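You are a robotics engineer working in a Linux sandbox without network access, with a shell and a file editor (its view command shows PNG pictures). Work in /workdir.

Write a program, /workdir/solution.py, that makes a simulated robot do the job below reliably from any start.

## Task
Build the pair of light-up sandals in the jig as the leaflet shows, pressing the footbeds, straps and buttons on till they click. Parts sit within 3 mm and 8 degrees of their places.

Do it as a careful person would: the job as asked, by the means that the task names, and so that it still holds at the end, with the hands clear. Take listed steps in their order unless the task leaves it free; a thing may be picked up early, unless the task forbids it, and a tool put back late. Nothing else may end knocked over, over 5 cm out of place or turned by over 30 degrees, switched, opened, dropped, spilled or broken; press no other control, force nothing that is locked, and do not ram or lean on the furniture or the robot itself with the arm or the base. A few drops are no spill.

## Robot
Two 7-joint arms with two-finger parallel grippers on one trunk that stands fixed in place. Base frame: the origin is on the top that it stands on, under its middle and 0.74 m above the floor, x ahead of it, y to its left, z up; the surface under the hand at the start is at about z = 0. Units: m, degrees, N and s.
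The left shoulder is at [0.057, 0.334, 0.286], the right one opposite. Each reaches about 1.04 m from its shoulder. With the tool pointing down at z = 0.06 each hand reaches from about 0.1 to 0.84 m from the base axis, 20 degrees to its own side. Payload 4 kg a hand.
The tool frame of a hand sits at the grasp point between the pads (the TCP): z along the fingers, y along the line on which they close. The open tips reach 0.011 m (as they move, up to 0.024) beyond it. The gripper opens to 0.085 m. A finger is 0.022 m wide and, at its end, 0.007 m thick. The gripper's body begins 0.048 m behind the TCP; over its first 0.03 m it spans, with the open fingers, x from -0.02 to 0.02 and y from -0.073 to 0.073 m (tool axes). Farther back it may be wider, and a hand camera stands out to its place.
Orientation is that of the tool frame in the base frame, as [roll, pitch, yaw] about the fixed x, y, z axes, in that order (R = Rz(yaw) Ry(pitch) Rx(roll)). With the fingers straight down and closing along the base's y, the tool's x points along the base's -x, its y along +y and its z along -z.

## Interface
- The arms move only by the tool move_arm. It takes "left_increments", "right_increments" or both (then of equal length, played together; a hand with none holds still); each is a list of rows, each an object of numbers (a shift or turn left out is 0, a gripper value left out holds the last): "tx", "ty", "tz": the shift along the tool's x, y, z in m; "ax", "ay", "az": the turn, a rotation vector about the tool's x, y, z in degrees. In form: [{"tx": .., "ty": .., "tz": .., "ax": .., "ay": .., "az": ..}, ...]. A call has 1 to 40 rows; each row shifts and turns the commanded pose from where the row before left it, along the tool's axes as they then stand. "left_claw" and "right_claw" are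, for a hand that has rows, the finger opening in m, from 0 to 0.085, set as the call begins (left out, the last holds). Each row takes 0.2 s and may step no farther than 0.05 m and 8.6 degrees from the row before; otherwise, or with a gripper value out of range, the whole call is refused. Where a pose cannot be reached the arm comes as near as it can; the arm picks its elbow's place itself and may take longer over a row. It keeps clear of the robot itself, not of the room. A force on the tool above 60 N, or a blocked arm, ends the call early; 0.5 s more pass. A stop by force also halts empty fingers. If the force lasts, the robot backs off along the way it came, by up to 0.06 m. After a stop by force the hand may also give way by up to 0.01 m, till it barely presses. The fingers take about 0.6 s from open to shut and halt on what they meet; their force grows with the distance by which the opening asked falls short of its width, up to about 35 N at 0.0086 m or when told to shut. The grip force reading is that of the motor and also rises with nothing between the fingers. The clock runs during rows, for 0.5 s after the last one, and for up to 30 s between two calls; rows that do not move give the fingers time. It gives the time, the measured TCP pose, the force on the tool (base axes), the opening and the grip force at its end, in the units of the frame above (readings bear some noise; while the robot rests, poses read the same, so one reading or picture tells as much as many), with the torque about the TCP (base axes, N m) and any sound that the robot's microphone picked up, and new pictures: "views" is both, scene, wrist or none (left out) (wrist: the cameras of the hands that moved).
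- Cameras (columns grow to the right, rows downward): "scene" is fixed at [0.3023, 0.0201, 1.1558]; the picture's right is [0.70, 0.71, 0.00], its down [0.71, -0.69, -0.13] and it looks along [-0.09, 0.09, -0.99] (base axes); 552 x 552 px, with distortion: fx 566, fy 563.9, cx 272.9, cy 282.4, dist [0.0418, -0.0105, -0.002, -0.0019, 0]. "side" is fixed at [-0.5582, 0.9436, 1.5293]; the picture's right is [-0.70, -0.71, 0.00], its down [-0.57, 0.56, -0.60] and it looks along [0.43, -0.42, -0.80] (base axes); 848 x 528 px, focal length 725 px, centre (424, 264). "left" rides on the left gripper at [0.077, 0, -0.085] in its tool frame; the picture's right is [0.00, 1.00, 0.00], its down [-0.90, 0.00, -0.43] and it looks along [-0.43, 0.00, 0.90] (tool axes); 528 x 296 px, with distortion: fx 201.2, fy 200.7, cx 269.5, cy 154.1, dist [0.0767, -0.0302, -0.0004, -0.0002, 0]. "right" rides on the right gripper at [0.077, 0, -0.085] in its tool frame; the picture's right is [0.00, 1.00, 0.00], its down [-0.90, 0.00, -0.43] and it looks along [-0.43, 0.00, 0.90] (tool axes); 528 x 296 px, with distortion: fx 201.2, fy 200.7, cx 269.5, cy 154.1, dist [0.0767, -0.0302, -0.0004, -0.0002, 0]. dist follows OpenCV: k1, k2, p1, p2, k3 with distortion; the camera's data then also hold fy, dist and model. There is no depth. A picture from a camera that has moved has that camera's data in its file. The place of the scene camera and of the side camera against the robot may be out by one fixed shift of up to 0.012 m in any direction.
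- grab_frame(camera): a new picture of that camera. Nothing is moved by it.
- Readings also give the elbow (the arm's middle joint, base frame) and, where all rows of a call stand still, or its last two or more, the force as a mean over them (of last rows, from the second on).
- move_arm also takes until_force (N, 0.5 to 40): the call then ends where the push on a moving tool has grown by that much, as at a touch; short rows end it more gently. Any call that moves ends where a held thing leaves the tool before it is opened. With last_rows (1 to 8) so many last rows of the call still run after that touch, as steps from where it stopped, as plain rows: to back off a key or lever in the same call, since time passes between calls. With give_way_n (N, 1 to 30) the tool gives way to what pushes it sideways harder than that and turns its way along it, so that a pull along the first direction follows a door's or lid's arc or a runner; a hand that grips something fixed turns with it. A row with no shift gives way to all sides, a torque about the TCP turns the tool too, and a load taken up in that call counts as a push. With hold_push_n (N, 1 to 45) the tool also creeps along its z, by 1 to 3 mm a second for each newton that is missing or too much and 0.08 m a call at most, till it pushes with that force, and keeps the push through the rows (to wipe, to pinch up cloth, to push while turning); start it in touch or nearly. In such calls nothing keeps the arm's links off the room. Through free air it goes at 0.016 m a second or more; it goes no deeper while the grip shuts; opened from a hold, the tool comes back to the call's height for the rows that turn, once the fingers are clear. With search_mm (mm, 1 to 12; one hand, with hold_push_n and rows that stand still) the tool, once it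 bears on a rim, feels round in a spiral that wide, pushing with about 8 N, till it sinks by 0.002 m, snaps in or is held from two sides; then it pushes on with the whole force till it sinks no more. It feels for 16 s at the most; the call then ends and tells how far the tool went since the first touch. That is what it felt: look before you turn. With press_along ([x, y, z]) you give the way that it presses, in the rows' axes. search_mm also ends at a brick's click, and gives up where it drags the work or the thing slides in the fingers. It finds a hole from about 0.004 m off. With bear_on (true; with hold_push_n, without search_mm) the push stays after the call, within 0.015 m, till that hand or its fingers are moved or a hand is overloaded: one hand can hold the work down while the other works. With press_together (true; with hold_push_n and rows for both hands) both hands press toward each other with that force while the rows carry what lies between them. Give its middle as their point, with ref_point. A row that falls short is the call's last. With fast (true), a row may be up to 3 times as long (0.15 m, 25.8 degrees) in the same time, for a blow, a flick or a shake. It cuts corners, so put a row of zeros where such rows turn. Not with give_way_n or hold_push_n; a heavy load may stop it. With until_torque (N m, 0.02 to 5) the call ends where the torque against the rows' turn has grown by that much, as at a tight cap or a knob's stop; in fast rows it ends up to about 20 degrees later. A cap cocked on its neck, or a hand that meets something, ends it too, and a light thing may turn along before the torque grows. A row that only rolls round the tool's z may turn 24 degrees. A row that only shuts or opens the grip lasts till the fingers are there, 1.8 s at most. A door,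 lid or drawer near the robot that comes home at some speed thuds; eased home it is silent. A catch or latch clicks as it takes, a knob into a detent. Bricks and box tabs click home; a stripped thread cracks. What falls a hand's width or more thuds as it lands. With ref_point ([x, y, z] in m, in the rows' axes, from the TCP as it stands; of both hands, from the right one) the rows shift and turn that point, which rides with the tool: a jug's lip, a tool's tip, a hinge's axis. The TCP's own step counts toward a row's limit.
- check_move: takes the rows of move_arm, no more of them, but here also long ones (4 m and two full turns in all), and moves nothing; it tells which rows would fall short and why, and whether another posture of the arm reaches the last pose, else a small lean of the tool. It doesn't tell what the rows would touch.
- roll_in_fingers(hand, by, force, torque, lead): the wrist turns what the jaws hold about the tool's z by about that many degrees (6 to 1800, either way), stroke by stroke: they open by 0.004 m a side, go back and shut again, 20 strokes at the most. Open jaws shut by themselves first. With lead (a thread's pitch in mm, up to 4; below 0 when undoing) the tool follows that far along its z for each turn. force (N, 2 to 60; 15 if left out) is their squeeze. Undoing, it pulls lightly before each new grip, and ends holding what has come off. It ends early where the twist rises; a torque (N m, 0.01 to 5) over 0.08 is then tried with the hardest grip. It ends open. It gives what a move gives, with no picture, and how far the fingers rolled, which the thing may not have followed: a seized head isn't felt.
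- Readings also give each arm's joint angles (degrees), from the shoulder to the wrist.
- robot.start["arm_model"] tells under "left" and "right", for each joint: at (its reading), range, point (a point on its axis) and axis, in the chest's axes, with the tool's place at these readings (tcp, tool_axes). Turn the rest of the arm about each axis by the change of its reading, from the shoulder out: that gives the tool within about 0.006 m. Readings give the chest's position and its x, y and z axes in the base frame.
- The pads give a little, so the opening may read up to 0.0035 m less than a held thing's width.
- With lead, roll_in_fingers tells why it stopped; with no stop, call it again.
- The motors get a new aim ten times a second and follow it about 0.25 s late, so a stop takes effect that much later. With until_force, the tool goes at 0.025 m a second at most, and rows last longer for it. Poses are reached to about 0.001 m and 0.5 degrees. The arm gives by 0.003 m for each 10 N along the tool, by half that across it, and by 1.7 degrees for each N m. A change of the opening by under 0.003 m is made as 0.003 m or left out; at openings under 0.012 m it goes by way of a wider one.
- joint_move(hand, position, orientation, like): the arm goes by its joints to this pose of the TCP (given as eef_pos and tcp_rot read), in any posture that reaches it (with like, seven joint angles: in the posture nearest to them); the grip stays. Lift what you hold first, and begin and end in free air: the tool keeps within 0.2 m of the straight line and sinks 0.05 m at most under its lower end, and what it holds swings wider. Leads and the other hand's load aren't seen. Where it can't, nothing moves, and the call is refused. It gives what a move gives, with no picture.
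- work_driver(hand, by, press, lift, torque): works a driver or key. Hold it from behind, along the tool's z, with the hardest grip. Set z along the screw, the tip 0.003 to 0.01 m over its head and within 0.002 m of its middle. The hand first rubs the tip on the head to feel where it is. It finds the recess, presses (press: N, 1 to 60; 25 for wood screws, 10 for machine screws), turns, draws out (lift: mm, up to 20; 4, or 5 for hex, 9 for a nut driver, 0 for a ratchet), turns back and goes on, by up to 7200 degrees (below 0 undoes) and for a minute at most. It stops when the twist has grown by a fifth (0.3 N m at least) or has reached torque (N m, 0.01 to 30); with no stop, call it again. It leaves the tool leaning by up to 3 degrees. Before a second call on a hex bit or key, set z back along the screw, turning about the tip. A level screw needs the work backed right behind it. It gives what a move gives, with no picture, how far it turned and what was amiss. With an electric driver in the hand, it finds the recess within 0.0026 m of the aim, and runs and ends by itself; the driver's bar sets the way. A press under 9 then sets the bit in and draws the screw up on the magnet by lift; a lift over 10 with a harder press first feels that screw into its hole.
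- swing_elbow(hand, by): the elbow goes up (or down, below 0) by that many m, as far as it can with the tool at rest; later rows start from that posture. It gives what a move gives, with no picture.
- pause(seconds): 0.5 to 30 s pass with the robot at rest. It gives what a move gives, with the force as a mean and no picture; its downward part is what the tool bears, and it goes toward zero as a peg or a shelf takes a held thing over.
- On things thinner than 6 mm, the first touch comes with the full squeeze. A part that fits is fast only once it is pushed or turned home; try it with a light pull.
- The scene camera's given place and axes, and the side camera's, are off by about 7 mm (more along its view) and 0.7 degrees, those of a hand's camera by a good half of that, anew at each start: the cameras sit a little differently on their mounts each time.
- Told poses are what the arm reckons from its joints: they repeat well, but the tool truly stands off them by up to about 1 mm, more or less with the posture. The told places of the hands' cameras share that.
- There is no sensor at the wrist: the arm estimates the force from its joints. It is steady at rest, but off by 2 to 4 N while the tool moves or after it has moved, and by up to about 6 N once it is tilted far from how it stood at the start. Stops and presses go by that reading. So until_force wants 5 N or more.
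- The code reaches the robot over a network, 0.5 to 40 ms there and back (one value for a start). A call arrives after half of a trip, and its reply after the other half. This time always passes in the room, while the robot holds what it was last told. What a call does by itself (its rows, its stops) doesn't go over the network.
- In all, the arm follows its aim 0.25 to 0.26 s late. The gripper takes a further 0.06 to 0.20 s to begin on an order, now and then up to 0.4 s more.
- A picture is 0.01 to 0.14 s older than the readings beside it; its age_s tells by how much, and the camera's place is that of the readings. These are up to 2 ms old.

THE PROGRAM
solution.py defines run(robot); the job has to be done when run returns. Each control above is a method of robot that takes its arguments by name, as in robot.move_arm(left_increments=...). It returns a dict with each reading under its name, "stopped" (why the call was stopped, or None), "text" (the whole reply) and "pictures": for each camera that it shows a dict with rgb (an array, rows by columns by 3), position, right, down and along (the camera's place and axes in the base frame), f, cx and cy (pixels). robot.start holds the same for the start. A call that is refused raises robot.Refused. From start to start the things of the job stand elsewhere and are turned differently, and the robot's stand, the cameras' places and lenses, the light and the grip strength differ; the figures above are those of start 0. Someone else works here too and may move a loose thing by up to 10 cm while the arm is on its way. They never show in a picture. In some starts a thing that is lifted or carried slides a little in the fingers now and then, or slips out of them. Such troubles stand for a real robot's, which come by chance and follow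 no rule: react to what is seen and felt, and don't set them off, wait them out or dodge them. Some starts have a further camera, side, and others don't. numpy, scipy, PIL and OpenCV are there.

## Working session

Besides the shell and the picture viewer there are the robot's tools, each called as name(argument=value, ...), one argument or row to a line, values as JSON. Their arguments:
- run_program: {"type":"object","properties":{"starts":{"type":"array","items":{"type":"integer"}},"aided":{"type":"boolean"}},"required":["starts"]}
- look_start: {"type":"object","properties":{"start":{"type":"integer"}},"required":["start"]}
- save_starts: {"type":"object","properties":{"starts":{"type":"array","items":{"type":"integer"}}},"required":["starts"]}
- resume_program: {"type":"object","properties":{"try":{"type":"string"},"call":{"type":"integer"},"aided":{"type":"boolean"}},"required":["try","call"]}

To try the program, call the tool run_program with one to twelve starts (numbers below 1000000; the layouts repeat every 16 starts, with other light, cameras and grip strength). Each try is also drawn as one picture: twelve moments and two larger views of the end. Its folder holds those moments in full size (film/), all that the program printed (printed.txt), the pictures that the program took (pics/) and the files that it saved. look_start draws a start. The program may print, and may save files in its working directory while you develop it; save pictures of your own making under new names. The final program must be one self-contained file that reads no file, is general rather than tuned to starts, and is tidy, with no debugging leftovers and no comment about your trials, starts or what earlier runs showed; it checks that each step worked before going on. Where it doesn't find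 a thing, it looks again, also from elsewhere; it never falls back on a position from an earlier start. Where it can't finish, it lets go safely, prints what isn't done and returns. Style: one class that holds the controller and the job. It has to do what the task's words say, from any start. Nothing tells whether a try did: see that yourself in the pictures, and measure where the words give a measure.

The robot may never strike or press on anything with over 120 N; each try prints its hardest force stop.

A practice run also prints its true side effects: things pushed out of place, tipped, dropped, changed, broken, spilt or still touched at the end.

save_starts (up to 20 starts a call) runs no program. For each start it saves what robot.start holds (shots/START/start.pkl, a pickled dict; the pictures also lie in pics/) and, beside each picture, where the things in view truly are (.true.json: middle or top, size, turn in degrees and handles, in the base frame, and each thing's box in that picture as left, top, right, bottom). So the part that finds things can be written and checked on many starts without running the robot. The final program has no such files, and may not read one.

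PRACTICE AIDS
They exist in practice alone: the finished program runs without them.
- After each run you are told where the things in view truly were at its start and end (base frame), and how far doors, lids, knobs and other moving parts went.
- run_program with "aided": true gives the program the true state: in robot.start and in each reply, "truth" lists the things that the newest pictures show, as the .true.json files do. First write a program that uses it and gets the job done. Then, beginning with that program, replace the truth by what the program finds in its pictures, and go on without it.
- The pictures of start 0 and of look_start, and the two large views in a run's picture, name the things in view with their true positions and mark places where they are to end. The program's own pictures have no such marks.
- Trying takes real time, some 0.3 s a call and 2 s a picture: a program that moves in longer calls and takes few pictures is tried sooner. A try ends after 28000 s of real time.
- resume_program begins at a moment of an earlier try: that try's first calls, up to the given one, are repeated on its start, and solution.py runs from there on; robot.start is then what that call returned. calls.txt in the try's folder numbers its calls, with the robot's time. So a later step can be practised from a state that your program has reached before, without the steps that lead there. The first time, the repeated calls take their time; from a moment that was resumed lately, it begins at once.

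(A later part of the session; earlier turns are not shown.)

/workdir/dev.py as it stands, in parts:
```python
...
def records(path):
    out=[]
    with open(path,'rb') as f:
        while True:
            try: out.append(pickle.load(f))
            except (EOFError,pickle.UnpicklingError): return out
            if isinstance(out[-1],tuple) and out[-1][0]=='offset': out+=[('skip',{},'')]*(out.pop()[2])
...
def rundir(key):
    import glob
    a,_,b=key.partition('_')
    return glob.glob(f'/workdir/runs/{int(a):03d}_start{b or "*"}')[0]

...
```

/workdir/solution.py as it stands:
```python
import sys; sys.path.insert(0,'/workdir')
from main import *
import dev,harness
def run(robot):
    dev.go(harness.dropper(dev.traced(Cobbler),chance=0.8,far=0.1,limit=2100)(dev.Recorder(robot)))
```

```bash
cd /workdir && cp main_040.py solution.py; for s in 225 226 227 231 233; do echo "== $s"; grep -E "NOTE|STUDY|TIP|DROP|DRAG|====|RESULT|press_from|> pick" runs/041_start$s/out.txt | cut -c1-170 | tail -32; done
```

```text
== 225
  68  168.2 r 154    > pick [315.91 -83.96] -91 worth 0.66
  80  191.0 r 186      DROP way
  83  195.5 r 189    NOTE right outsole for the right sandal: it slipped out of the fingers
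  95  221.1 r 298    STUDY [89, 91, 93, 95] [ 319. -203.   12.] 0.80 [ 327. -204.    3.] up [ 0.  0. -1.] yaw 93
  95  221.1 r 298    > pick [ 326.66 -204.23] 93 worth 2.00
 124  329.0 r 458    STUDY [117, 119, 122, 124] [ 345. -149.   12.] 0.78 [ 304. -148.    6.] up [-0.  0.  1.] yaw -91
 124  329.0 r 458    > pick [ 304.09 -148.24] -91 worth 1.00
 150  380.9 r 497      > press_from_above 
 151  382.7 r 497        press_from_above r z83.5 err [-0.34 -0.16 -0.4 ] F [-0.2, 1.2, -0.1] w52.1 g 0.1 
 152  385.2 r 499        press_from_above r z48.3 err [-0.54 -0.46  0.4 ] F [0.2, 0.3, -0.7] w52.1 g 0.3 
 158  390.2 r 506  RESULT True right right outsole (80, 'way') 224 s ['#83 it slipped out of the finger']
 158  390.2 r 506  > install ==== left light module
 159  391.6 r 507    > pick [ 91.54 410.62] 35 worth 0.41
 168  408.2 r 519    NOTE light module for the left sandal: it isn't where it was
 169  409.7 r 519    > pick [ 12.06 385.44] 28 worth 0.16
 176  423.6 r 531    NOTE light module for the left sandal: the fingers didn't get hold of it
 192  467.4 r 588    STUDY [185, 187, 190, 192] [ 14. 387.  12.] 0.61 [ 14. 385.   5.] up [-0. -0.  1.] yaw 26
 192  467.4 r 588    > pick [ 14.23 385.49] 26 worth 1.00
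 205  505.3 r 618      DROP way
 208  509.9 r 620    NOTE light module for the left sandal: it slipped out of the fingers
 224  551.0 r 676    STUDY [216, 218, 221, 224] [128. 399.  12.] 0.73 [128. 399.   5.] up [0. 0. 1.] yaw 30
 224  551.0 r 676    > pick [128.33 399.02] 30 worth 1.00
 243  598.5 r 718    > pick [ 365.54 -110.27] -180 worth 1.00
 268  633.9 r 742      > press_from_above 
 269  635.6 r 743        press_from_above l z83.6 err [-0.45 -0.46  0.11] F [0.1, -0.1, 0.7] w14.9 g 0.1 
 270  638.0 r 744        press_from_above l z47.6 err [-0.55  0.14  0.11] F [-0.3, -0.8, 2.4] w14.9 g 0.0 
 275  642.9 r 751  RESULT True left light module (205, 'way') 253 s ["#168 it isn't where it was", "#176 the fingers didn't get hold ", '#208 it slipped out of the finger
 275  642.9 r 751  > install ==== right light module
 276  644.3 r 751    > pick [ 265.65 -424.56] 152 worth 0.33
 290  680.6 r 787      DROP far
 293  685.3 r 789    NOTE light module for the right sandal: it slipped out of the fingers
 383  981.6 r1010  RESULT False right light module (290, 'far') 339 s ['#293 it slipped out of the finger']
== 226
 538 1296.3 r1513      press_from_above r z82.7 err [ 0.05 -0.47 -0.31] F [1.0, 0.2, 0.2] w0.0 g 30.4 
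 539 1299.0 r1516      press_from_above r z50.1 err [0. 0. 0.] F [0.1, -0.1, -0.5] w0.0 g 27.6 {'stopped': "stopped in row 9 (right hand): the force on the tool changed b
 544 1304.2 r1528    > pick [264.22  16.69] 90 worth 2.00
 544 1304.2 r1533    NOTE arch shank for the right sandal: no hand can get at it
 559 1353.8 r1575    STUDY [550, 553, 556, 559] [260.  15.  12.] 0.85 [264.  17.  20.] up [0. 0. 1.] yaw -90
 560 1364.7 r1582    > press_from_above 
 561 1366.4 r1584      press_from_above r z83.3 err [-0.45 -0.47  0.29] F [0.3, 0.1, 0.2] w0.0 g 31.0 
 562 1368.9 r1587      press_from_above r z50.2 err [0. 0. 0.] F [1.7, -0.6, -0.4] w0.0 g 27.7 {'stopped': "stopped in row 9 (right hand): the force on the tool changed b
 567 1374.2 r1599    > pick [264.45  16.9 ] -90 worth 2.00
 567 1374.2 r1606      DRAG [264.  17.  20.]
 567 1374.2 r1607    NOTE arch shank for the right sandal: no hand can get at it
 583 1405.5 r1652    STUDY [574, 577, 580, 583] [262.  13.  12.] 0.80 [264.  17.  22.] up [-0. -0.  1.] yaw -90
 585 1419.1 r1661    > press_from_above 
 586 1420.8 r1662      press_from_above r z83.1 err [ 0.05 -0.07  0.09] F [1.1, 0.7, -0.1] w0.0 g 30.5 
 587 1423.5 r1666      press_from_above r z50.0 err [0. 0. 0.] F [0.6, 0.1, 1.0] w0.0 g 28.2 {'stopped': "stopped in row 9 (right hand): the force on the tool changed by 
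 592 1428.7 r1678    > pick [264.39  17.39] -90 worth 2.00
 592 1428.7 r1681      DRAG [264.  17.  22.]
 604 1449.2 r1710    NOTE arch shank for the right sandal: no hand can get at it
 619 1487.3 r1754    STUDY [610, 613, 616, 619] [263.  11.  12.] 0.83 [264.  17.  21.] up [-0. -0.  1.] yaw -90
 620 1498.9 r1762    > press_from_above 
 621 1500.6 r1764      press_from_above r z83.1 err [-0.15 -0.57  0.09] F [0.7, 1.0, 0.0] w0.0 g 28.5 
 622 1502.9 r1766      press_from_above r z49.5 err [0.25 0.13 2.49] F [-0.1, -0.9, 5.2] w0.0 g 27.9 
 625 1506.5 r1773    > pick [264.45  16.77] -90 worth 2.00
 625 1506.5 r1780      DRAG [264.  17.  21.]
 637 1528.1 r1809    NOTE arch shank for the right sandal: no hand can get at it
 652 1549.9 r1839    STUDY [643, 646, 649, 652] [262.  19.  12.] 0.79 [265.  16.  23.] up [-0.75 -0.    0.66] yaw -90
 654 1564.5 r1848    > press_from_above 
 655 1566.2 r1849      press_from_above r z82.9 err [-0.15 -0.57 -0.11] F [1.0, 0.4, 1.1] w0.0 g 30.5 
 656 1568.9 r1853      press_from_above r z50.1 err [0. 0. 0.] F [1.5, 0.9, 1.8] w0.0 g 28.0 {'stopped': "stopped in row 9 (right hand): the force on the tool changed by 
 661 1574.1 r1864    > pick [264.89  15.78] -90 worth 2.00
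 667 1590.8 r1885    NOTE arch shank for the right sandal: the fingers didn't get hold of it
 667 1590.8 r1885  RESULT False right arch shank (450, 'over') 543 s ['#453 it slipped out of the finger', '#477 no hand can get at it', '#499 no hand can get at it', '#5
== 227
 126  338.0 r 337    > pick [ 275.36 -234.23] -87 worth 0.56
 140  368.9 r 373      DROP way
 143  373.4 r 377    NOTE right outsole for the right sandal: it slipped out of the fingers
 156  402.5 r 464    STUDY [149, 151, 153, 156] [389.  13.  12.] 0.78 [388.  19.   8.] up [ 0.  0. -1.] yaw 174
 156  402.5 r 464    > pick [387.97  19.05] 174 worth 2.00
 156  402.5 r 465    NOTE right outsole for the right sandal: no hand can get at it
 157  424.3 r 471    > pick [343.6   28.92] -167 worth 0.43
 157  424.3 r 477    NOTE right outsole for the right sandal: no hand can get at it
 158  430.1 r 479    > pick [387.97  19.05] 174 worth 2.00
 186  499.6 r 581    STUDY [179, 181, 184, 186] [ 369. -168.   12.] 0.70 [ 331. -184.   21.] up [-0.12 -0.17  0.98] yaw -65
 186  499.6 r 581    > pick [ 329.84 -184.37] -65 worth 2.00
 201  547.5 r 618    > pick [256.18  99.91] -90 worth 1.00
 228  580.0 r 648      > press_from_above 
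 229  581.6 r 649        press_from_above r z84.0 err [ 0.24 -0.28 -0.02] F [-1.6, -2.4, 0.9] w52.7 g 0.0 
 230  584.1 r 650        press_from_above r z48.5 err [ 0.14 -0.08  0.48] F [0.2, -2.1, 2.3] w52.7 g 0.1 
 237  590.3 r 659  RESULT True right right outsole (140, 'way') 254 s ['#143 it slipped out of the finger', '#156 no hand can get at it', '#157 no hand can get at it']
 237  590.3 r 659  > install ==== left light module
 238  591.8 r 660    > pick [344.76  34.6 ] 14 worth 0.53
 251  622.8 r 695      DROP far
 254  627.5 r 697    NOTE light module for the left sandal: it slipped out of the fingers
 268  661.6 r 744    STUDY [260, 263, 265, 268] [ 488. -544.   12.] 0.74 [ 489. -539.    5.] up [-0. -0.  1.] yaw -141
 268  661.6 r 744    > pick [ 488.53 -538.76] -141 worth 1.00
 290  714.9 r 786    > pick [316.3  100.11] -90 worth 1.00
 315  755.1 r 810      > press_from_above 
 316  756.8 r 811        press_from_above r z84.3 err [0.02 0.04 0.43] F [-0.3, -0.7, 1.7] w14.7 g 0.2 
 317  759.1 r 812        press_from_above r z48.1 err [ 0.32 -0.26  0.23] F [-1.0, -1.1, 0.7] w14.7 g 0.1 
 321  763.3 r 817  RESULT True left light module (251, 'far') 173 s ['#254 it slipped out of the finger']
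 321  763.3 r 817  > install ==== right light module
 322  764.6 r 817    > pick [ -30.46 -454.12] 29 worth 0.23
 339  808.5 r 852      DROP far
 342  813.8 r 854    NOTE light module for the right sandal: it slipped out of the fingers
 424 1062.7 r1056  RESULT False right light module (339, 'far') 299 s ['#342 it slipped out of the finger']
== 231
 157  547.9 r 749    STUDY [151, 153, 155, 157] [567. 281.  12.] 0.20 [587. 357.  13.] up [-0. -0. -1.] yaw 10
 170  592.4 r 798    STUDY [163, 165, 167, 170] [571. 292.  12.] 0.12 [612. 343. -39.] up [-0. -0. -1.] yaw 7
 194  683.1 r 877    STUDY [188, 190, 192, 194] [ 530. -477.   12.] 0.05 [ 578. -415.   35.] up [ 0.03 -0.97 -0.25] yaw 8
 207  728.7 r 928    STUDY [199, 201, 203, 207] [178.  79.  12.] 0.19 [170.  94.  47.] up [ 0.99 -0.13 -0.02] yaw 17
 218  771.1 r 973    STUDY [212, 214, 216, 218] [ 519. -531.   12.] 0.10 [ 558. -463.   -3.] up [1.   0.09 0.  ] yaw 74
 230  820.9 r1035    STUDY [224, 226, 228, 230] [204.  62.  12.] 0.58 [172.  98.  37.] up [ 1.    0.09 -0.  ] yaw -176
 230  820.9 r1035    > pick [172.83  91.45] -176 worth 2.00
 230  820.9 r1035      DRAG [172.  98.  37.]
 245  863.4 r1070    NOTE left outsole for the left sandal: no hand can get at it
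 257  893.4 r1148    STUDY [251, 253, 255, 257] [187. 103.  12.] 0.19 [173.  97.  37.] up [ 0.99  0.07 -0.1 ] yaw 130
 269  943.7 r1199    STUDY [263, 265, 267, 269] [136. 114.  12.] 0.07 [172.  99.  39.] up [1.   0.09 0.  ] yaw -177
 279  986.0 r1258    STUDY [273, 275, 277, 279] [168. 111.  12.] 0.12 [175.  91.  41.] up [1.   0.09 0.  ] yaw -171
 294 1067.5 r1333    STUDY [288, 290, 292, 294] [154. 451.  12.] 0.05 [188. 432.  62.] up [ 0.65 -0.58  0.49] yaw 89
 305 1105.2 r1376    STUDY [299, 301, 303, 305] [549. 354.  12.] 0.19 [656. 290.  -2.] up [ 0. -0. -1.] yaw -93
 318 1152.3 r1433    STUDY [312, 314, 316, 318] [149.  72.  12.] 0.54 [172.  98.  37.] up [ 1.    0.09 -0.  ] yaw -176
 318 1152.3 r1433    > pick [172.64  91.07] -176 worth 2.00
 318 1152.3 r1433      DRAG [172.  98.  37.]
 333 1193.1 r1459    NOTE left outsole for the left sandal: no hand can get at it
 347 1223.2 r1508    STUDY [339, 341, 343, 347] [172.  96.  12.] 0.19 [171.  95.  49.] up [1.   0.09 0.  ] yaw -173
 364 1310.1 r1612    STUDY [358, 360, 362, 364] [136. 110.  12.] 0.17 [176.  95.  22.] up [-0.95 -0.27 -0.14] yaw -23
 377 1377.2 r1686    STUDY [371, 373, 375, 377] [206.  93.  12.] 0.05 [173.  94.  45.] up [ 1.    0.09 -0.  ] yaw -166
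 390 1429.0 r1762    STUDY [383, 385, 387, 390] [570. 291.  12.] 0.00
 400 1478.7 r1818    STUDY [394, 396, 398, 400] [152. 442.  12.] 0.00
 412 1525.0 r1875    STUDY [406, 408, 410, 412] [ 484. -411.   12.] 0.16 [ 533. -483.   29.] up [-0.94 -0.02  0.33] yaw -12
 434 1621.8 r1952    STUDY [428, 430, 432, 434] [560. 447.  12.] 0.14 [557. 359.  27.] up [-0.  0.  1.] yaw 3
 446 1664.1 r1999    STUDY [440, 442, 444, 446] [573. 280.  12.] 0.14 [576. 362.  14.] up [-0.  0. -1.] yaw -1
 462 1717.4 r2079    STUDY [456, 458, 460, 462] [ 481. -463.   12.] 0.04 [ 588. -448.  -33.] up [-0.02  0.67  0.74] yaw 31
 480 1806.9 r2159    STUDY [474, 476, 478, 480] [549. 341.  12.] 0.29 [623. 301.  16.] up [-0.11 -0.66 -0.74] yaw 87
 490 1857.3 r2203    STUDY [484, 486, 488, 490] [553. 412.  12.] 0.14 [556. 358.  17.] up [1.   0.09 0.  ] yaw -88
 505 1913.7 r2257    STUDY [499, 501, 503, 505] [221.  96.  12.] 0.08 [175.  96.  48.] up [ 0.97 -0.2  -0.11] yaw 35
 525 1986.3 r2315    STUDY [519, 521, 523, 525] [552. 407.  12.] 0.07 [567. 336.  19.] up [-1.    0.09  0.  ] yaw -87
 536 2023.3 r2352    STUDY [530, 532, 534, 536] [ 484. -410.   12.] 0.06 [ 630. -424.   50.] up [-1.    0.09  0.  ] yaw 163
== 233
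  38  160.3 r 125  > install ==== left left outsole
  39  162.5 r 126    > pick [208.36 -18.14] -100 worth 0.66
  53  193.5 r 151      DROP far
  56  198.1 r 154    NOTE left outsole for the left sandal: it slipped out of the fingers
  67  226.7 r 266    STUDY [61, 63, 65, 67] [550. 361.  12.] 0.69 [511. 370.   7.] up [-0.  0.  1.] yaw -99
  67  226.7 r 266    > pick [510.5  370.05] -99 worth 1.00
  94  288.1 r 308      > press_from_above 
  95  289.8 r 309        press_from_above l z84.2 err [0.29 0.17 0.16] F [1.2, -1.2, -0.2] w52.1 g 0.1 
  96  292.1 r 310        press_from_above l z48.5 err [0.09 0.47 0.46] F [0.8, 0.4, 0.9] w52.1 g 0.2 
 103  298.0 r 316  RESULT True left left outsole (53, 'far') 138 s ['#56 it slipped out of the finger']
 103  298.0 r 316  > install ==== right right outsole
 104  299.5 r 317    > pick [ 270.38 -360.15] -106 worth 0.57
 115  320.0 r 347      DROP lift
 118  327.3 r 351    NOTE right outsole for the right sandal: it slipped out of the fingers
 134  357.9 r 445    STUDY [126, 128, 130, 134] [ 314. -276.   12.] 0.80 [ 301. -277.   19.] up [ 0.04 -0.17 -0.98] yaw 57
 134  357.9 r 445    > pick [ 301.7  -277.92] 57 worth 2.00
 146  410.5 r 475    NOTE right outsole for the right sandal: it slipped out of the fingers
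 157  432.6 r 582    STUDY [151, 153, 155, 157] [544. 251.  12.] 0.11 [579. 239.   7.] up [ 0.15  0.39 -0.91] yaw 20
 176  507.1 r 690    STUDY [168, 171, 173, 176] [ 546. -488.   12.] 0.06 [ 588. -554.  -47.] up [-0.02  0.71  0.71] yaw 84
 194  571.8 r 772    STUDY [188, 190, 192, 194] [441. 100.  12.] 0.00
 206  612.4 r 851    STUDY [200, 202, 204, 206] [529. 284.  12.] 0.03 [537. 271.  19.] up [-0. -0.  1.] yaw -175
 219  671.8 r 906    STUDY [213, 215, 217, 219] [443. 138.  12.] 0.10 [577. 236.  -1.] up [0.48 0.54 0.69] yaw 126
 245  774.1 r1002    STUDY [239, 241, 243, 245] [ 487. -597.   12.] 0.15 [ 542. -609.    7.] up [0.84 0.3  0.45] yaw 132
 257  830.4 r1070    STUDY [250, 252, 255, 257] [462.  95.  12.] 0.20 [569. 222.  23.] up [0.92 0.25 0.29] yaw 15
 282  921.6 r1166    STUDY [276, 278, 280, 282] [ 462. -650.   12.] 0.25 [ 529. -600.    1.] up [0.86 0.2  0.46] yaw 148
 293  994.6 r1217    STUDY [286, 289, 291, 293] [33. 90. 12.] 0.00
 308 1061.4 r1264    STUDY [302, 304, 306, 308] [34. 90. 12.] 0.00
 320 1093.1 r1322    STUDY [314, 316, 318, 320] [529. 282.  12.] 0.12 [537. 274.  16.] up [-0.  0.  1.] yaw -176
 328 1143.9 r1356  RESULT False right right outsole (115, 'lift') 846 s ['#118 it slipped out of the finger', '#146 it slipped out of the finger']
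```

```bash
cd /workdir && cat tmp/pics.py tmp/crop.py; cat > tmp/tr.py <<'EOF'
import dev,sys,numpy as np
run,name=sys.argv[1],sys.argv[2]; L=dev.records(dev.rundir(run)+'/log.pkl'); last=None
for i,(n,kw,out) in enumerate(L):
    if isinstance(out,dict) and out.get('truth'):
        t=out['truth']; t=t if isinstance(t,list) else list(t.values())
        now=[(x.get('middle'),x.get('turn'),x.get('size')) for x in t if name in str(x.get('name'))]
        if now and now!=last and i>=int(sys.argv[3]): print(i,now); last=now
EOF
./py tmp/tr.py 41_227 light 330 | cut -c1-250 | head; ./py tmp/tr.py 41_225 light 290 | cut -c1-250 | head -8;  ./py tmp/tr.py 41_233 "right outsole" 100 | cut -c1-250 | head;  ./py tmp/tr.py 41_231 "left outsole" 50 | cut -c1-250 | head; ./py tmp/tr.py 41_226 "shank" 440 | cut -c1-250 | head
```

```text
import sys,dev,numpy as np,cv2,tools
d=dev.rundir(sys.argv[1]); L=dev.records(d+'/log.pkl'); ims=[]
for n in map(int,sys.argv[2:]):
    while L[n][0]!='grab_frame': n+=1
    im=list(L[n][2]['pictures'].values())[0]['rgb'].copy(); cv2.putText(im,str(n),(3,16),0,0.6,(255,255,0),2); ims.append(im)
tools.save('a',tools.grid(ims,min(3,len(ims))))
"""crop.py RUN zoom half  call:x,y,z ... : zoomed crops around room points (mm)"""
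import sys,dev,main,numpy as np,types,cv2,tools,glob,pickle
from main import *
run=sys.argv[1]; zoom=float(sys.argv[2]); half=int(sys.argv[3]); d=dev.rundir(run); L=dev.records(d+'/log.pkl')
c=dev.offline(run,sorted(int(f.split('_')[-1][:-4]) for f in glob.glob(d+'/state_*'))[0]); ims=[]
for a in sys.argv[4:]:
    n,p=a.split(':'); n=int(n); p=np.array(p.split(','),float)/1000
    while L[n][0]!='grab_frame': n+=1
    k=n
    while isinstance(L[k][2],str) or 'left_eef_pos' not in L[k][2]: k-=1
    c.reading=L[k][2]; cam=L[n][1]['camera']; v=c.as_view(cam,L[n][2]['pictures'][cam])
    im=dev.overlay(c,v,[],centre=p,half=half,scale=zoom); cv2.putText(im,str(n),(3,12),0,0.45,(255,255,0)); ims.append(im)
tools.save('a',tools.grid(ims,min(len(ims),int(1300//ims[0].shape[1]))))
330 [(None, None, [0.02, 0.027, 0.009]), (None, None, [0.02, 0.027, 0.009])]
290 [(None, None, [0.02, 0.027, 0.009]), (None, None, [0.02, 0.027, 0.009])]
100 [(None, None, [0.078, 0.174, 0.018])]
50 [(None, None, [0.078, 0.174, 0.018])]
440 [(None, None, [0.012, 0.038, 0.009]), (None, None, [0.012, 0.038, 0.009])]
```

```bash
cd /workdir && cat > tmp/tr.py <<'EOF'
import dev,sys,numpy as np
run,name=sys.argv[1],sys.argv[2]; L=dev.records(dev.rundir(run)+'/log.pkl'); last=None
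for i,(n,kw,out) in enumerate(L):
    if isinstance(out,dict) and out.get('truth'):
        t=out['truth']; t=t if isinstance(t,list) else list(t.values())
        now=[{k:v for k,v in x.items() if k not in('size','name','box','boxes','picture_box') and 'box' not in k} for x in t if name in str(x.get('name'))]
        if now and now!=last and i>=int(sys.argv[3]): print(i,now); last=now
EOF
./py tmp/tr.py 41_227 light 330 | cut -c1-350 | head -5; ./py tmp/tr.py 41_233 "right outsole" 100 | cut -c1-250 | head -8;  ./py tmp/tr.py 41_231 "left outsole" 50 | cut -c1-250 | head -6; ./py tmp/tr.py 41_226 "shank" 440 | cut -c1-350 | head; grep -B8 -A3 "DROP far" runs/041_start227/out.txt | tail -14 | cut -c1-170; sed -n '/ 134 .*STUDY/,/ 146 .*NOTE/p' runs/041_start233/out.txt | cut -c1-170;  sed -n '/ 62 .*NOTE/,/ 78 .*NOTE/p' runs/041_start231/out.txt | cut -c1-170; ./py tmp/pics.py 41_231 224 226 228 230 72 74
```

```text
330 [{'centre': [0.171, -0.027, 0.019], 'yaw': 91.0, 'tilt': 0, 'foot_top_z': [0.015, 0.024]}, {'centre': [-0.029, -0.453, 0.004], 'yaw': -149.0, 'tilt': 0, 'foot_top_z': [0.0, 0.009]}]
333 [{'centre': [0.171, -0.027, 0.019], 'yaw': 91.0, 'tilt': 0, 'foot_top_z': [0.015, 0.024]}, {'centre': [-0.029, -0.453, 0.014], 'yaw': -149.0, 'tilt': 0, 'foot_top_z': [0.01, 0.018]}]
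334 [{'centre': [0.171, -0.027, 0.019], 'yaw': 91.0, 'tilt': 0, 'foot_top_z': [0.015, 0.024]}, {'centre': [-0.029, -0.454, 0.117], 'yaw': -149.0, 'tilt': 0, 'foot_top_z': [0.113, 0.122]}]
335 [{'centre': [0.171, -0.027, 0.019], 'yaw': 91.0, 'tilt': 0, 'foot_top_z': [0.015, 0.024]}, {'centre': [0.237, -0.232, 0.224], 'yaw': -55.0, 'tilt': 35, 'foot_top_z': [0.212, 0.236]}]
337 [{'centre': [0.171, -0.027, 0.019], 'yaw': 91.0, 'tilt': 0, 'foot_top_z': [0.015, 0.024]}, {'centre': [0.239, -0.087, 0.299], 'yaw': -40.0, 'tilt': 18, 'foot_top_z': [0.29, 0.308]}]
100 [{'centre': [0.271, -0.362, 0.009], 'yaw': -106.0, 'tilt': 0, 'foot_top_z': [0.0, 0.018]}]
112 [{'centre': [0.27, -0.363, 0.009], 'yaw': -107.0, 'tilt': 0, 'foot_top_z': [0.0, 0.018]}]
114 [{'centre': [0.27, -0.362, 0.019], 'yaw': -107.0, 'tilt': 0, 'foot_top_z': [0.01, 0.028]}]
115 [{'centre': [0.27, -0.362, 0.118], 'yaw': -107.0, 'tilt': 6, 'foot_top_z': [0.1, 0.137]}]
116 [{'centre': [0.3, -0.275, 0.025], 'yaw': 57.0, 'tilt': 169, 'foot_top_z': [-0.002, 0.051]}]
139 [{'centre': [0.301, -0.277, 0.025], 'yaw': 58.0, 'tilt': 169, 'foot_top_z': [-0.002, 0.052]}]
141 [{'centre': [0.3, -0.277, 0.033], 'yaw': 58.0, 'tilt': 169, 'foot_top_z': [0.006, 0.061]}]
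142 [{'centre': [0.301, -0.276, 0.136], 'yaw': 58.0, 'tilt': 169, 'foot_top_z': [0.109, 0.164]}]
50 [{'centre': [0.258, 0.072, 0.009], 'yaw': -88.0, 'tilt': 0, 'foot_top_z': [0.0, 0.018]}]
55 [{'centre': [0.257, 0.072, 0.009], 'yaw': -89.0, 'tilt': 1, 'foot_top_z': [0.0, 0.019]}]
57 [{'centre': [0.257, 0.071, 0.019], 'yaw': -89.0, 'tilt': 1, 'foot_top_z': [0.009, 0.028]}]
58 [{'centre': [0.257, 0.072, 0.121], 'yaw': -89.0, 'tilt': 0, 'foot_top_z': [0.112, 0.13]}]
59 [{'centre': [0.275, 0.087, 0.121], 'yaw': -90.0, 'tilt': 0, 'foot_top_z': [0.111, 0.13]}]
60 [{'centre': [0.274, 0.196, 0.017], 'yaw': 94.0, 'tilt': 175, 'foot_top_z': [0.004, 0.031]}]
440 [{'centre': [0.265, 0.123, 0.019], 'yaw': 91.0, 'tilt': 0, 'foot_top_z': [0.015, 0.024]}, {'centre': [0.189, -0.346, 0.004], 'yaw': -57.0, 'tilt': 0, 'foot_top_z': [0.0, 0.009]}]
445 [{'centre': [0.265, 0.123, 0.019], 'yaw': 91.0, 'tilt': 0, 'foot_top_z': [0.015, 0.024]}, {'centre': [0.189, -0.347, 0.004], 'yaw': -64.0, 'tilt': 1, 'foot_top_z': [0.0, 0.009]}]
447 [{'centre': [0.265, 0.123, 0.019], 'yaw': 91.0, 'tilt': 0, 'foot_top_z': [0.015, 0.024]}, {'centre': [0.189, -0.347, 0.015], 'yaw': -64.0, 'tilt': 1, 'foot_top_z': [0.01, 0.019]}]
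448 [{'centre': [0.265, 0.123, 0.019], 'yaw': 91.0, 'tilt': 0, 'foot_top_z': [0.015, 0.024]}, {'centre': [0.188, -0.347, 0.117], 'yaw': -64.0, 'tilt': 1, 'foot_top_z': [0.112, 0.121]}]
450 [{'centre': [0.265, 0.123, 0.019], 'yaw': 91.0, 'tilt': 0, 'foot_top_z': [0.015, 0.024]}, {'centre': [0.266, 0.016, 0.114], 'yaw': -89.0, 'tilt': 1, 'foot_top_z': [0.11, 0.118]}]
451 [{'centre': [0.265, 0.123, 0.019], 'yaw': 91.0, 'tilt': 0, 'foot_top_z': [0.015, 0.024]}, {'centre': [0.265, 0.017, 0.021], 'yaw': 1.0, 'tilt': 90, 'foot_top_z': [0.015, 0.027]}]
472 [{'centre': [0.265, 0.123, 0.019], 'yaw': 91.0, 'tilt': 0, 'foot_top_z': [0.015, 0.024]}, {'centre': [0.265, 0.017, 0.021], 'yaw': -49.0, 'tilt': 90, 'foot_top_z': [0.014, 0.027]}]
473 [{'centre': [0.265, 0.123, 0.019], 'yaw': 91.0, 'tilt': 0, 'foot_top_z': [0.015, 0.024]}, {'centre': [0.265, 0.017, 0.02], 'yaw': -1.0, 'tilt': 90, 'foot_top_z': [0.014, 0.026]}]
475 [{'centre': [0.265, 0.123, 0.019], 'yaw': 91.0, 'tilt': 0, 'foot_top_z': [0.015, 0.024]}, {'centre': [0.265, 0.017, 0.02], 'yaw': -2.0, 'tilt': 90, 'foot_top_z': [0.014, 0.026]}]
476 [{'centre': [0.265, 0.123, 0.019], 'yaw': 91.0, 'tilt': 0, 'foot_top_z': [0.015, 0.024]}, {'centre': [0.265, 0.017, 0.02], 'yaw': 0.0, 'tilt': 90, 'foot_top_z': [0.014, 0.026]}]
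 254  627.5 r 697      feel_load r z170.6 err [-0.78  0.15  0.46] F [-0.1, -1.6, 0.4] w6.1 g 0.1 
--
 329  782.8 r 828      pick r z48.7 err [-0.65  0.02 -0.34] F [-2.7, -2.9, 1.3] w32.8 g 0.2 
 330  784.5 r 829      pick r z26.3 err [ 0.64  0.08 -0.19] F [-1.6, -1.1, 2.0] w32.8 g 0.0 
 331  786.2 r 830      squeeze r z26.4 err [ 0.64  0.08 -0.09] F [-1.5, -1.0, 2.3] w27.3 g 32.1 
 332  787.5 r 830      squeeze r z26.4 err [ 0.64  0.08 -0.09] F [-1.6, -1.1, 2.3] w27.3 g 30.7 
 333  788.6 r 831      pick r z36.3 err [-0.06  0.38 -0.19] F [-1.7, -1.0, 1.1] w27.3 g 31.6 
 334  790.9 r 832      rise r z139.2 err [-0.06 -0.02  0.44] F [-1.1, -1.7, 1.7] w27.3 g 31.1 
 334  790.9 r 832    > set_aside 
 334  790.9 r 841      > travel right [474.13 180.09 170.14] yaw -90 lean 0
 339  808.5 r 852      DROP far
 340  810.2 r 853      drop r z169.8 err [ 0.17 -0.39 -0.34] F [-0.1, -0.9, 0.3] w30.9 g 0.1 {'heard': 'thud'}
 341  812.3 r 854      drop r z169.8 err [ 0.17 -0.39 -0.34] F [-0.1, -0.9, 0.3] w16.0 g 0.1 
 342  813.8 r 854      feel_load r z169.7 err [ 0.17 -0.39 -0.44] F [-0.1, -0.9, 0.2] w5.7 g 0.1 
 134  357.9 r 445    STUDY [126, 128, 130, 134] [ 314. -276.   12.] 0.80 [ 301. -277.   19.] up [ 0.04 -0.17 -0.98] yaw 57
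 134  357.9 r 445    > pick [ 301.7  -277.92] 57 worth 2.00
 134  357.9 r 446      > travel left [ 260.16 -253.7   147.35] yaw 146 lean 38
 136  385.6 r 455      hover l z147.2 err [-0.06  0.1  -0.15] F [1.3, -1.3, -0.8] w71.1 g 0.1 
 137  388.8 r 456      pick l z84.2 err [-0.45  0.41 -0.11] F [1.9, -0.7, -0.2] w71.1 g 0.1 
 138  391.7 r 457      pick l z36.7 err [ 0.25  0.08 -0.65] F [0.3, -0.4, 1.1] w71.1 g 0.0 
 139  393.4 r 459      squeeze l z38.5 err [ 0.15 -0.42  1.15] F [1.6, -0.7, 3.7] w56.3 g 5.2 
 140  394.7 r 460      squeeze l z38.5 err [ 0.15 -0.52  1.15] F [1.5, -0.9, 3.1] w56.3 g 5.1 
 141  395.8 r 461      pick l z46.8 err [-0.05 -0.12 -0.55] F [2.4, 1.4, -0.2] w56.3 g 4.7 
 142  398.1 r 462      rise l z149.9 err [0.05 0.18 0.26] F [0.8, -0.6, -2.1] w56.0 g 5.2 
 142  398.1 r 462    > set_aside 
 142  398.1 r 466      > travel left [355.42 218.64 205.69] yaw -135 lean 56
 146  410.5 r 475        feel_load l z205.3 err [0. 0. 0.] F [2.2, -2.0, -0.4] w43.1 g 0.0 
 146  410.5 r 475    NOTE right outsole for the right sandal: it slipped out of the fingers
  62  215.2 r 174    NOTE left outsole for the left sandal: it slipped out of the fingers
  63  216.5 r 174    let_go l z143.5 err [ 0.47  0.2  -0.54] F [1.0, 0.4, 0.8] w31.2 g 0.0 
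  63  216.5 r 174    > search 
  64  218.1 r 175      vantage l z144.1 err [0.37 0.1  0.06] F [0.7, 0.5, 0.7] w85.0 g 0.0 
  64  218.1 r 175      > travel left [257.53 100.9  195.67] yaw -150 lean 0
  66  226.6 r 186    > travel left [240.24 151.47 159.58] yaw -120 lean 25
  68  232.1 r 190    > travel left [262.   209.99 169.23] yaw -60 lean 0
  70  234.6 r 192    > travel left [323.56 199.57 159.58] yaw 0 lean 25
  72  237.6 r 195    > travel left [274.03 189.16 169.23] yaw 120 lean 0
  74  245.4 r 279    STUDY [68, 70, 72, 74] [268. 200.  12.] 0.85 [275. 191.  17.] up [ 0. -0. -1.] yaw 95
  74  245.4 r 279    > pick [275.14 190.63] 95 worth 2.00
  74  245.4 r 280      > travel left [291.04 191.91 140.41] yaw 5 lean 14
  76  276.9 r 291      hover l z140.5 err [ 0.16 -0.01  0.09] F [0.5, 0.0, 1.9] w71.4 g 0.0 
  77  280.9 r 293      pick l z58.1 err [ 0.55  0.4  -0.  ] F [0.8, 0.2, 0.1] w71.4 g 0.0 
  78  282.6 r 294      pick l z43.8 err [0. 0. 0.] F [1.3, 0.6, 1.9] w71.8 g 0.2 {'stopped': "stopped in row 6 (left hand): the force on the tool changed by as much as wa
  78  282.6 r 294    NOTE left outsole for the left sandal: the fingers didn't get hold of it
```

View /workdir/tmp/a.png

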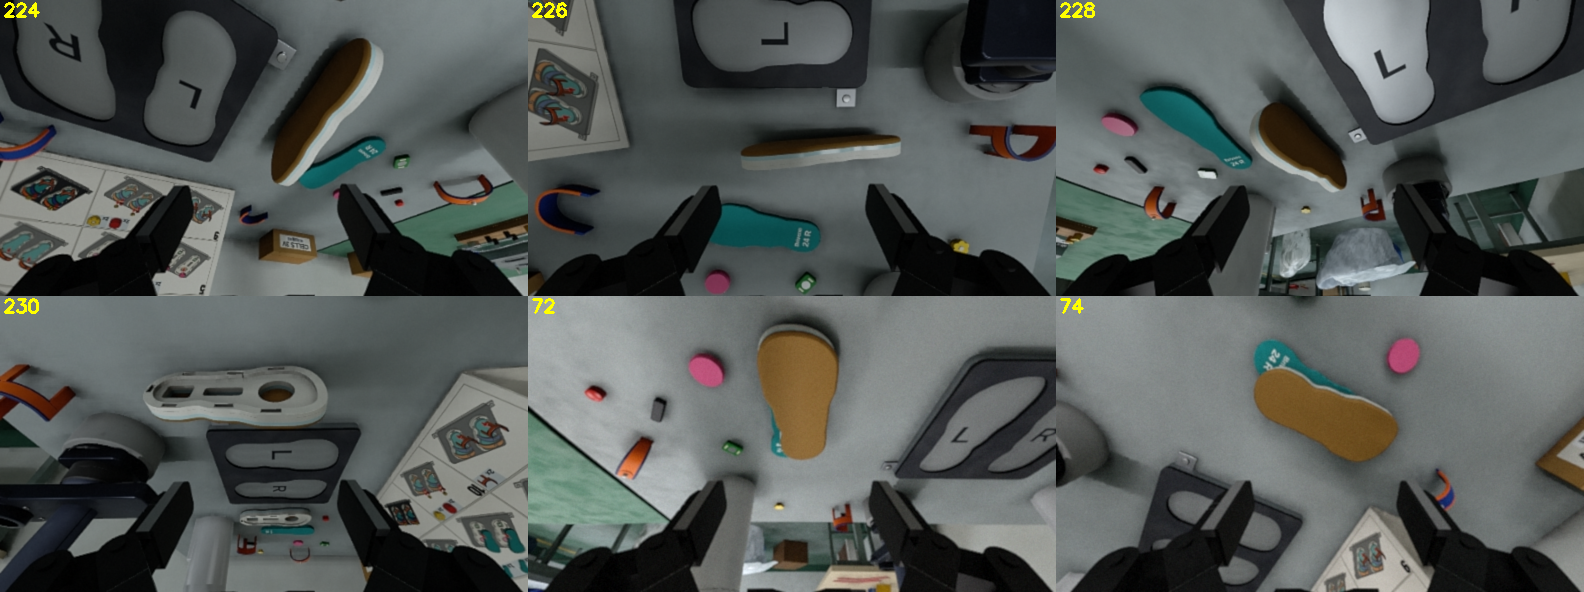

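```bash
cd /workdir; ls; cmp solution.py main_040.py && echo "solution == 040"; diff main_040.py main.py; wc -l solution.py
```

```text
__pycache__
build.py
collect.py
dev.py
ed.py
fv.py
harness.py
main.py
main_028.py
main_035.py
main_037.py
main_040.py
old
pics
py
rect.py
rl.py
runs
shots
sim.py
so.py
solution.py
src
st.py
start0
t3.py
t4.py
t6.py
t7.py
t8.py
t9.py
tmp
tools.py
wrap_corner.py
wrap_drop.py
wrap_drop2.py
wrap_far.py
wrap_normal.py
wrap_resume.py
solution == 040
1550a1551,1557
>     def sandal_under(self, part):
>         """If this is a button that lies loose on a sandal, the side of that sandal; otherwise None."""
>         across, _, height = middle(part["kind"], inv(self.jig) @ part["pose"])
>         if "stud" in part["kind"] and height > (NEST_FLOOR + SOLE_TOP) / 1000:
>             return "left" if across < 0 else "right"
>         return None
> 
1555c1562
<         return "stud" in part["kind"] and cKDTree(own[:, :2]).query(above[:, :2])[0].min(initial=1) < 0.001
---
>         return self.sandal_under(part) and cKDTree(own[:, :2]).query(above[:, :2])[0].min(initial=1) < 0.001
1577,1585c1584
<         self.shunned, self.hindrance = [], side and self.neighbour(part)
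<         if not self.hindrance:
<             stuck, (across, _, height) = bool(side and self.daring), middle(kind, inv(self.jig) @ pose)
<             self.forget(part)
<             self.lose(pose[:3, 3], fallen=stuck or bool(side) and not on_bench(pose))
<             if stuck and "stud" in kind and height > (NEST_FLOOR + SOLE_TOP) / 1000:
<                 self.tip_out("left" if across < 0 else "right")
<             elif stuck:
<                 self.drag(part, dots)
---
>         self.make_way(side, part, dots)
1586a1586,1598
> 
>     def make_way(self, side, part, dots):
>         """For a part that can't be gripped: have a neighbour moved, or else look anew and, later on, shift the part."""
>         self.shunned, self.hindrance = [], side and self.neighbour(part)
>         if self.hindrance:
>             return
>         stuck = bool(side and self.daring)
>         self.forget(part)
>         self.lose(part["pose"][:3, 3], fallen=stuck or bool(side) and not on_bench(part["pose"]))
>         if stuck and self.sandal_under(part):
>             self.tip_out(self.sandal_under(part))
>         elif stuck:
>             self.drag(part, dots)
2095 solution.py
```

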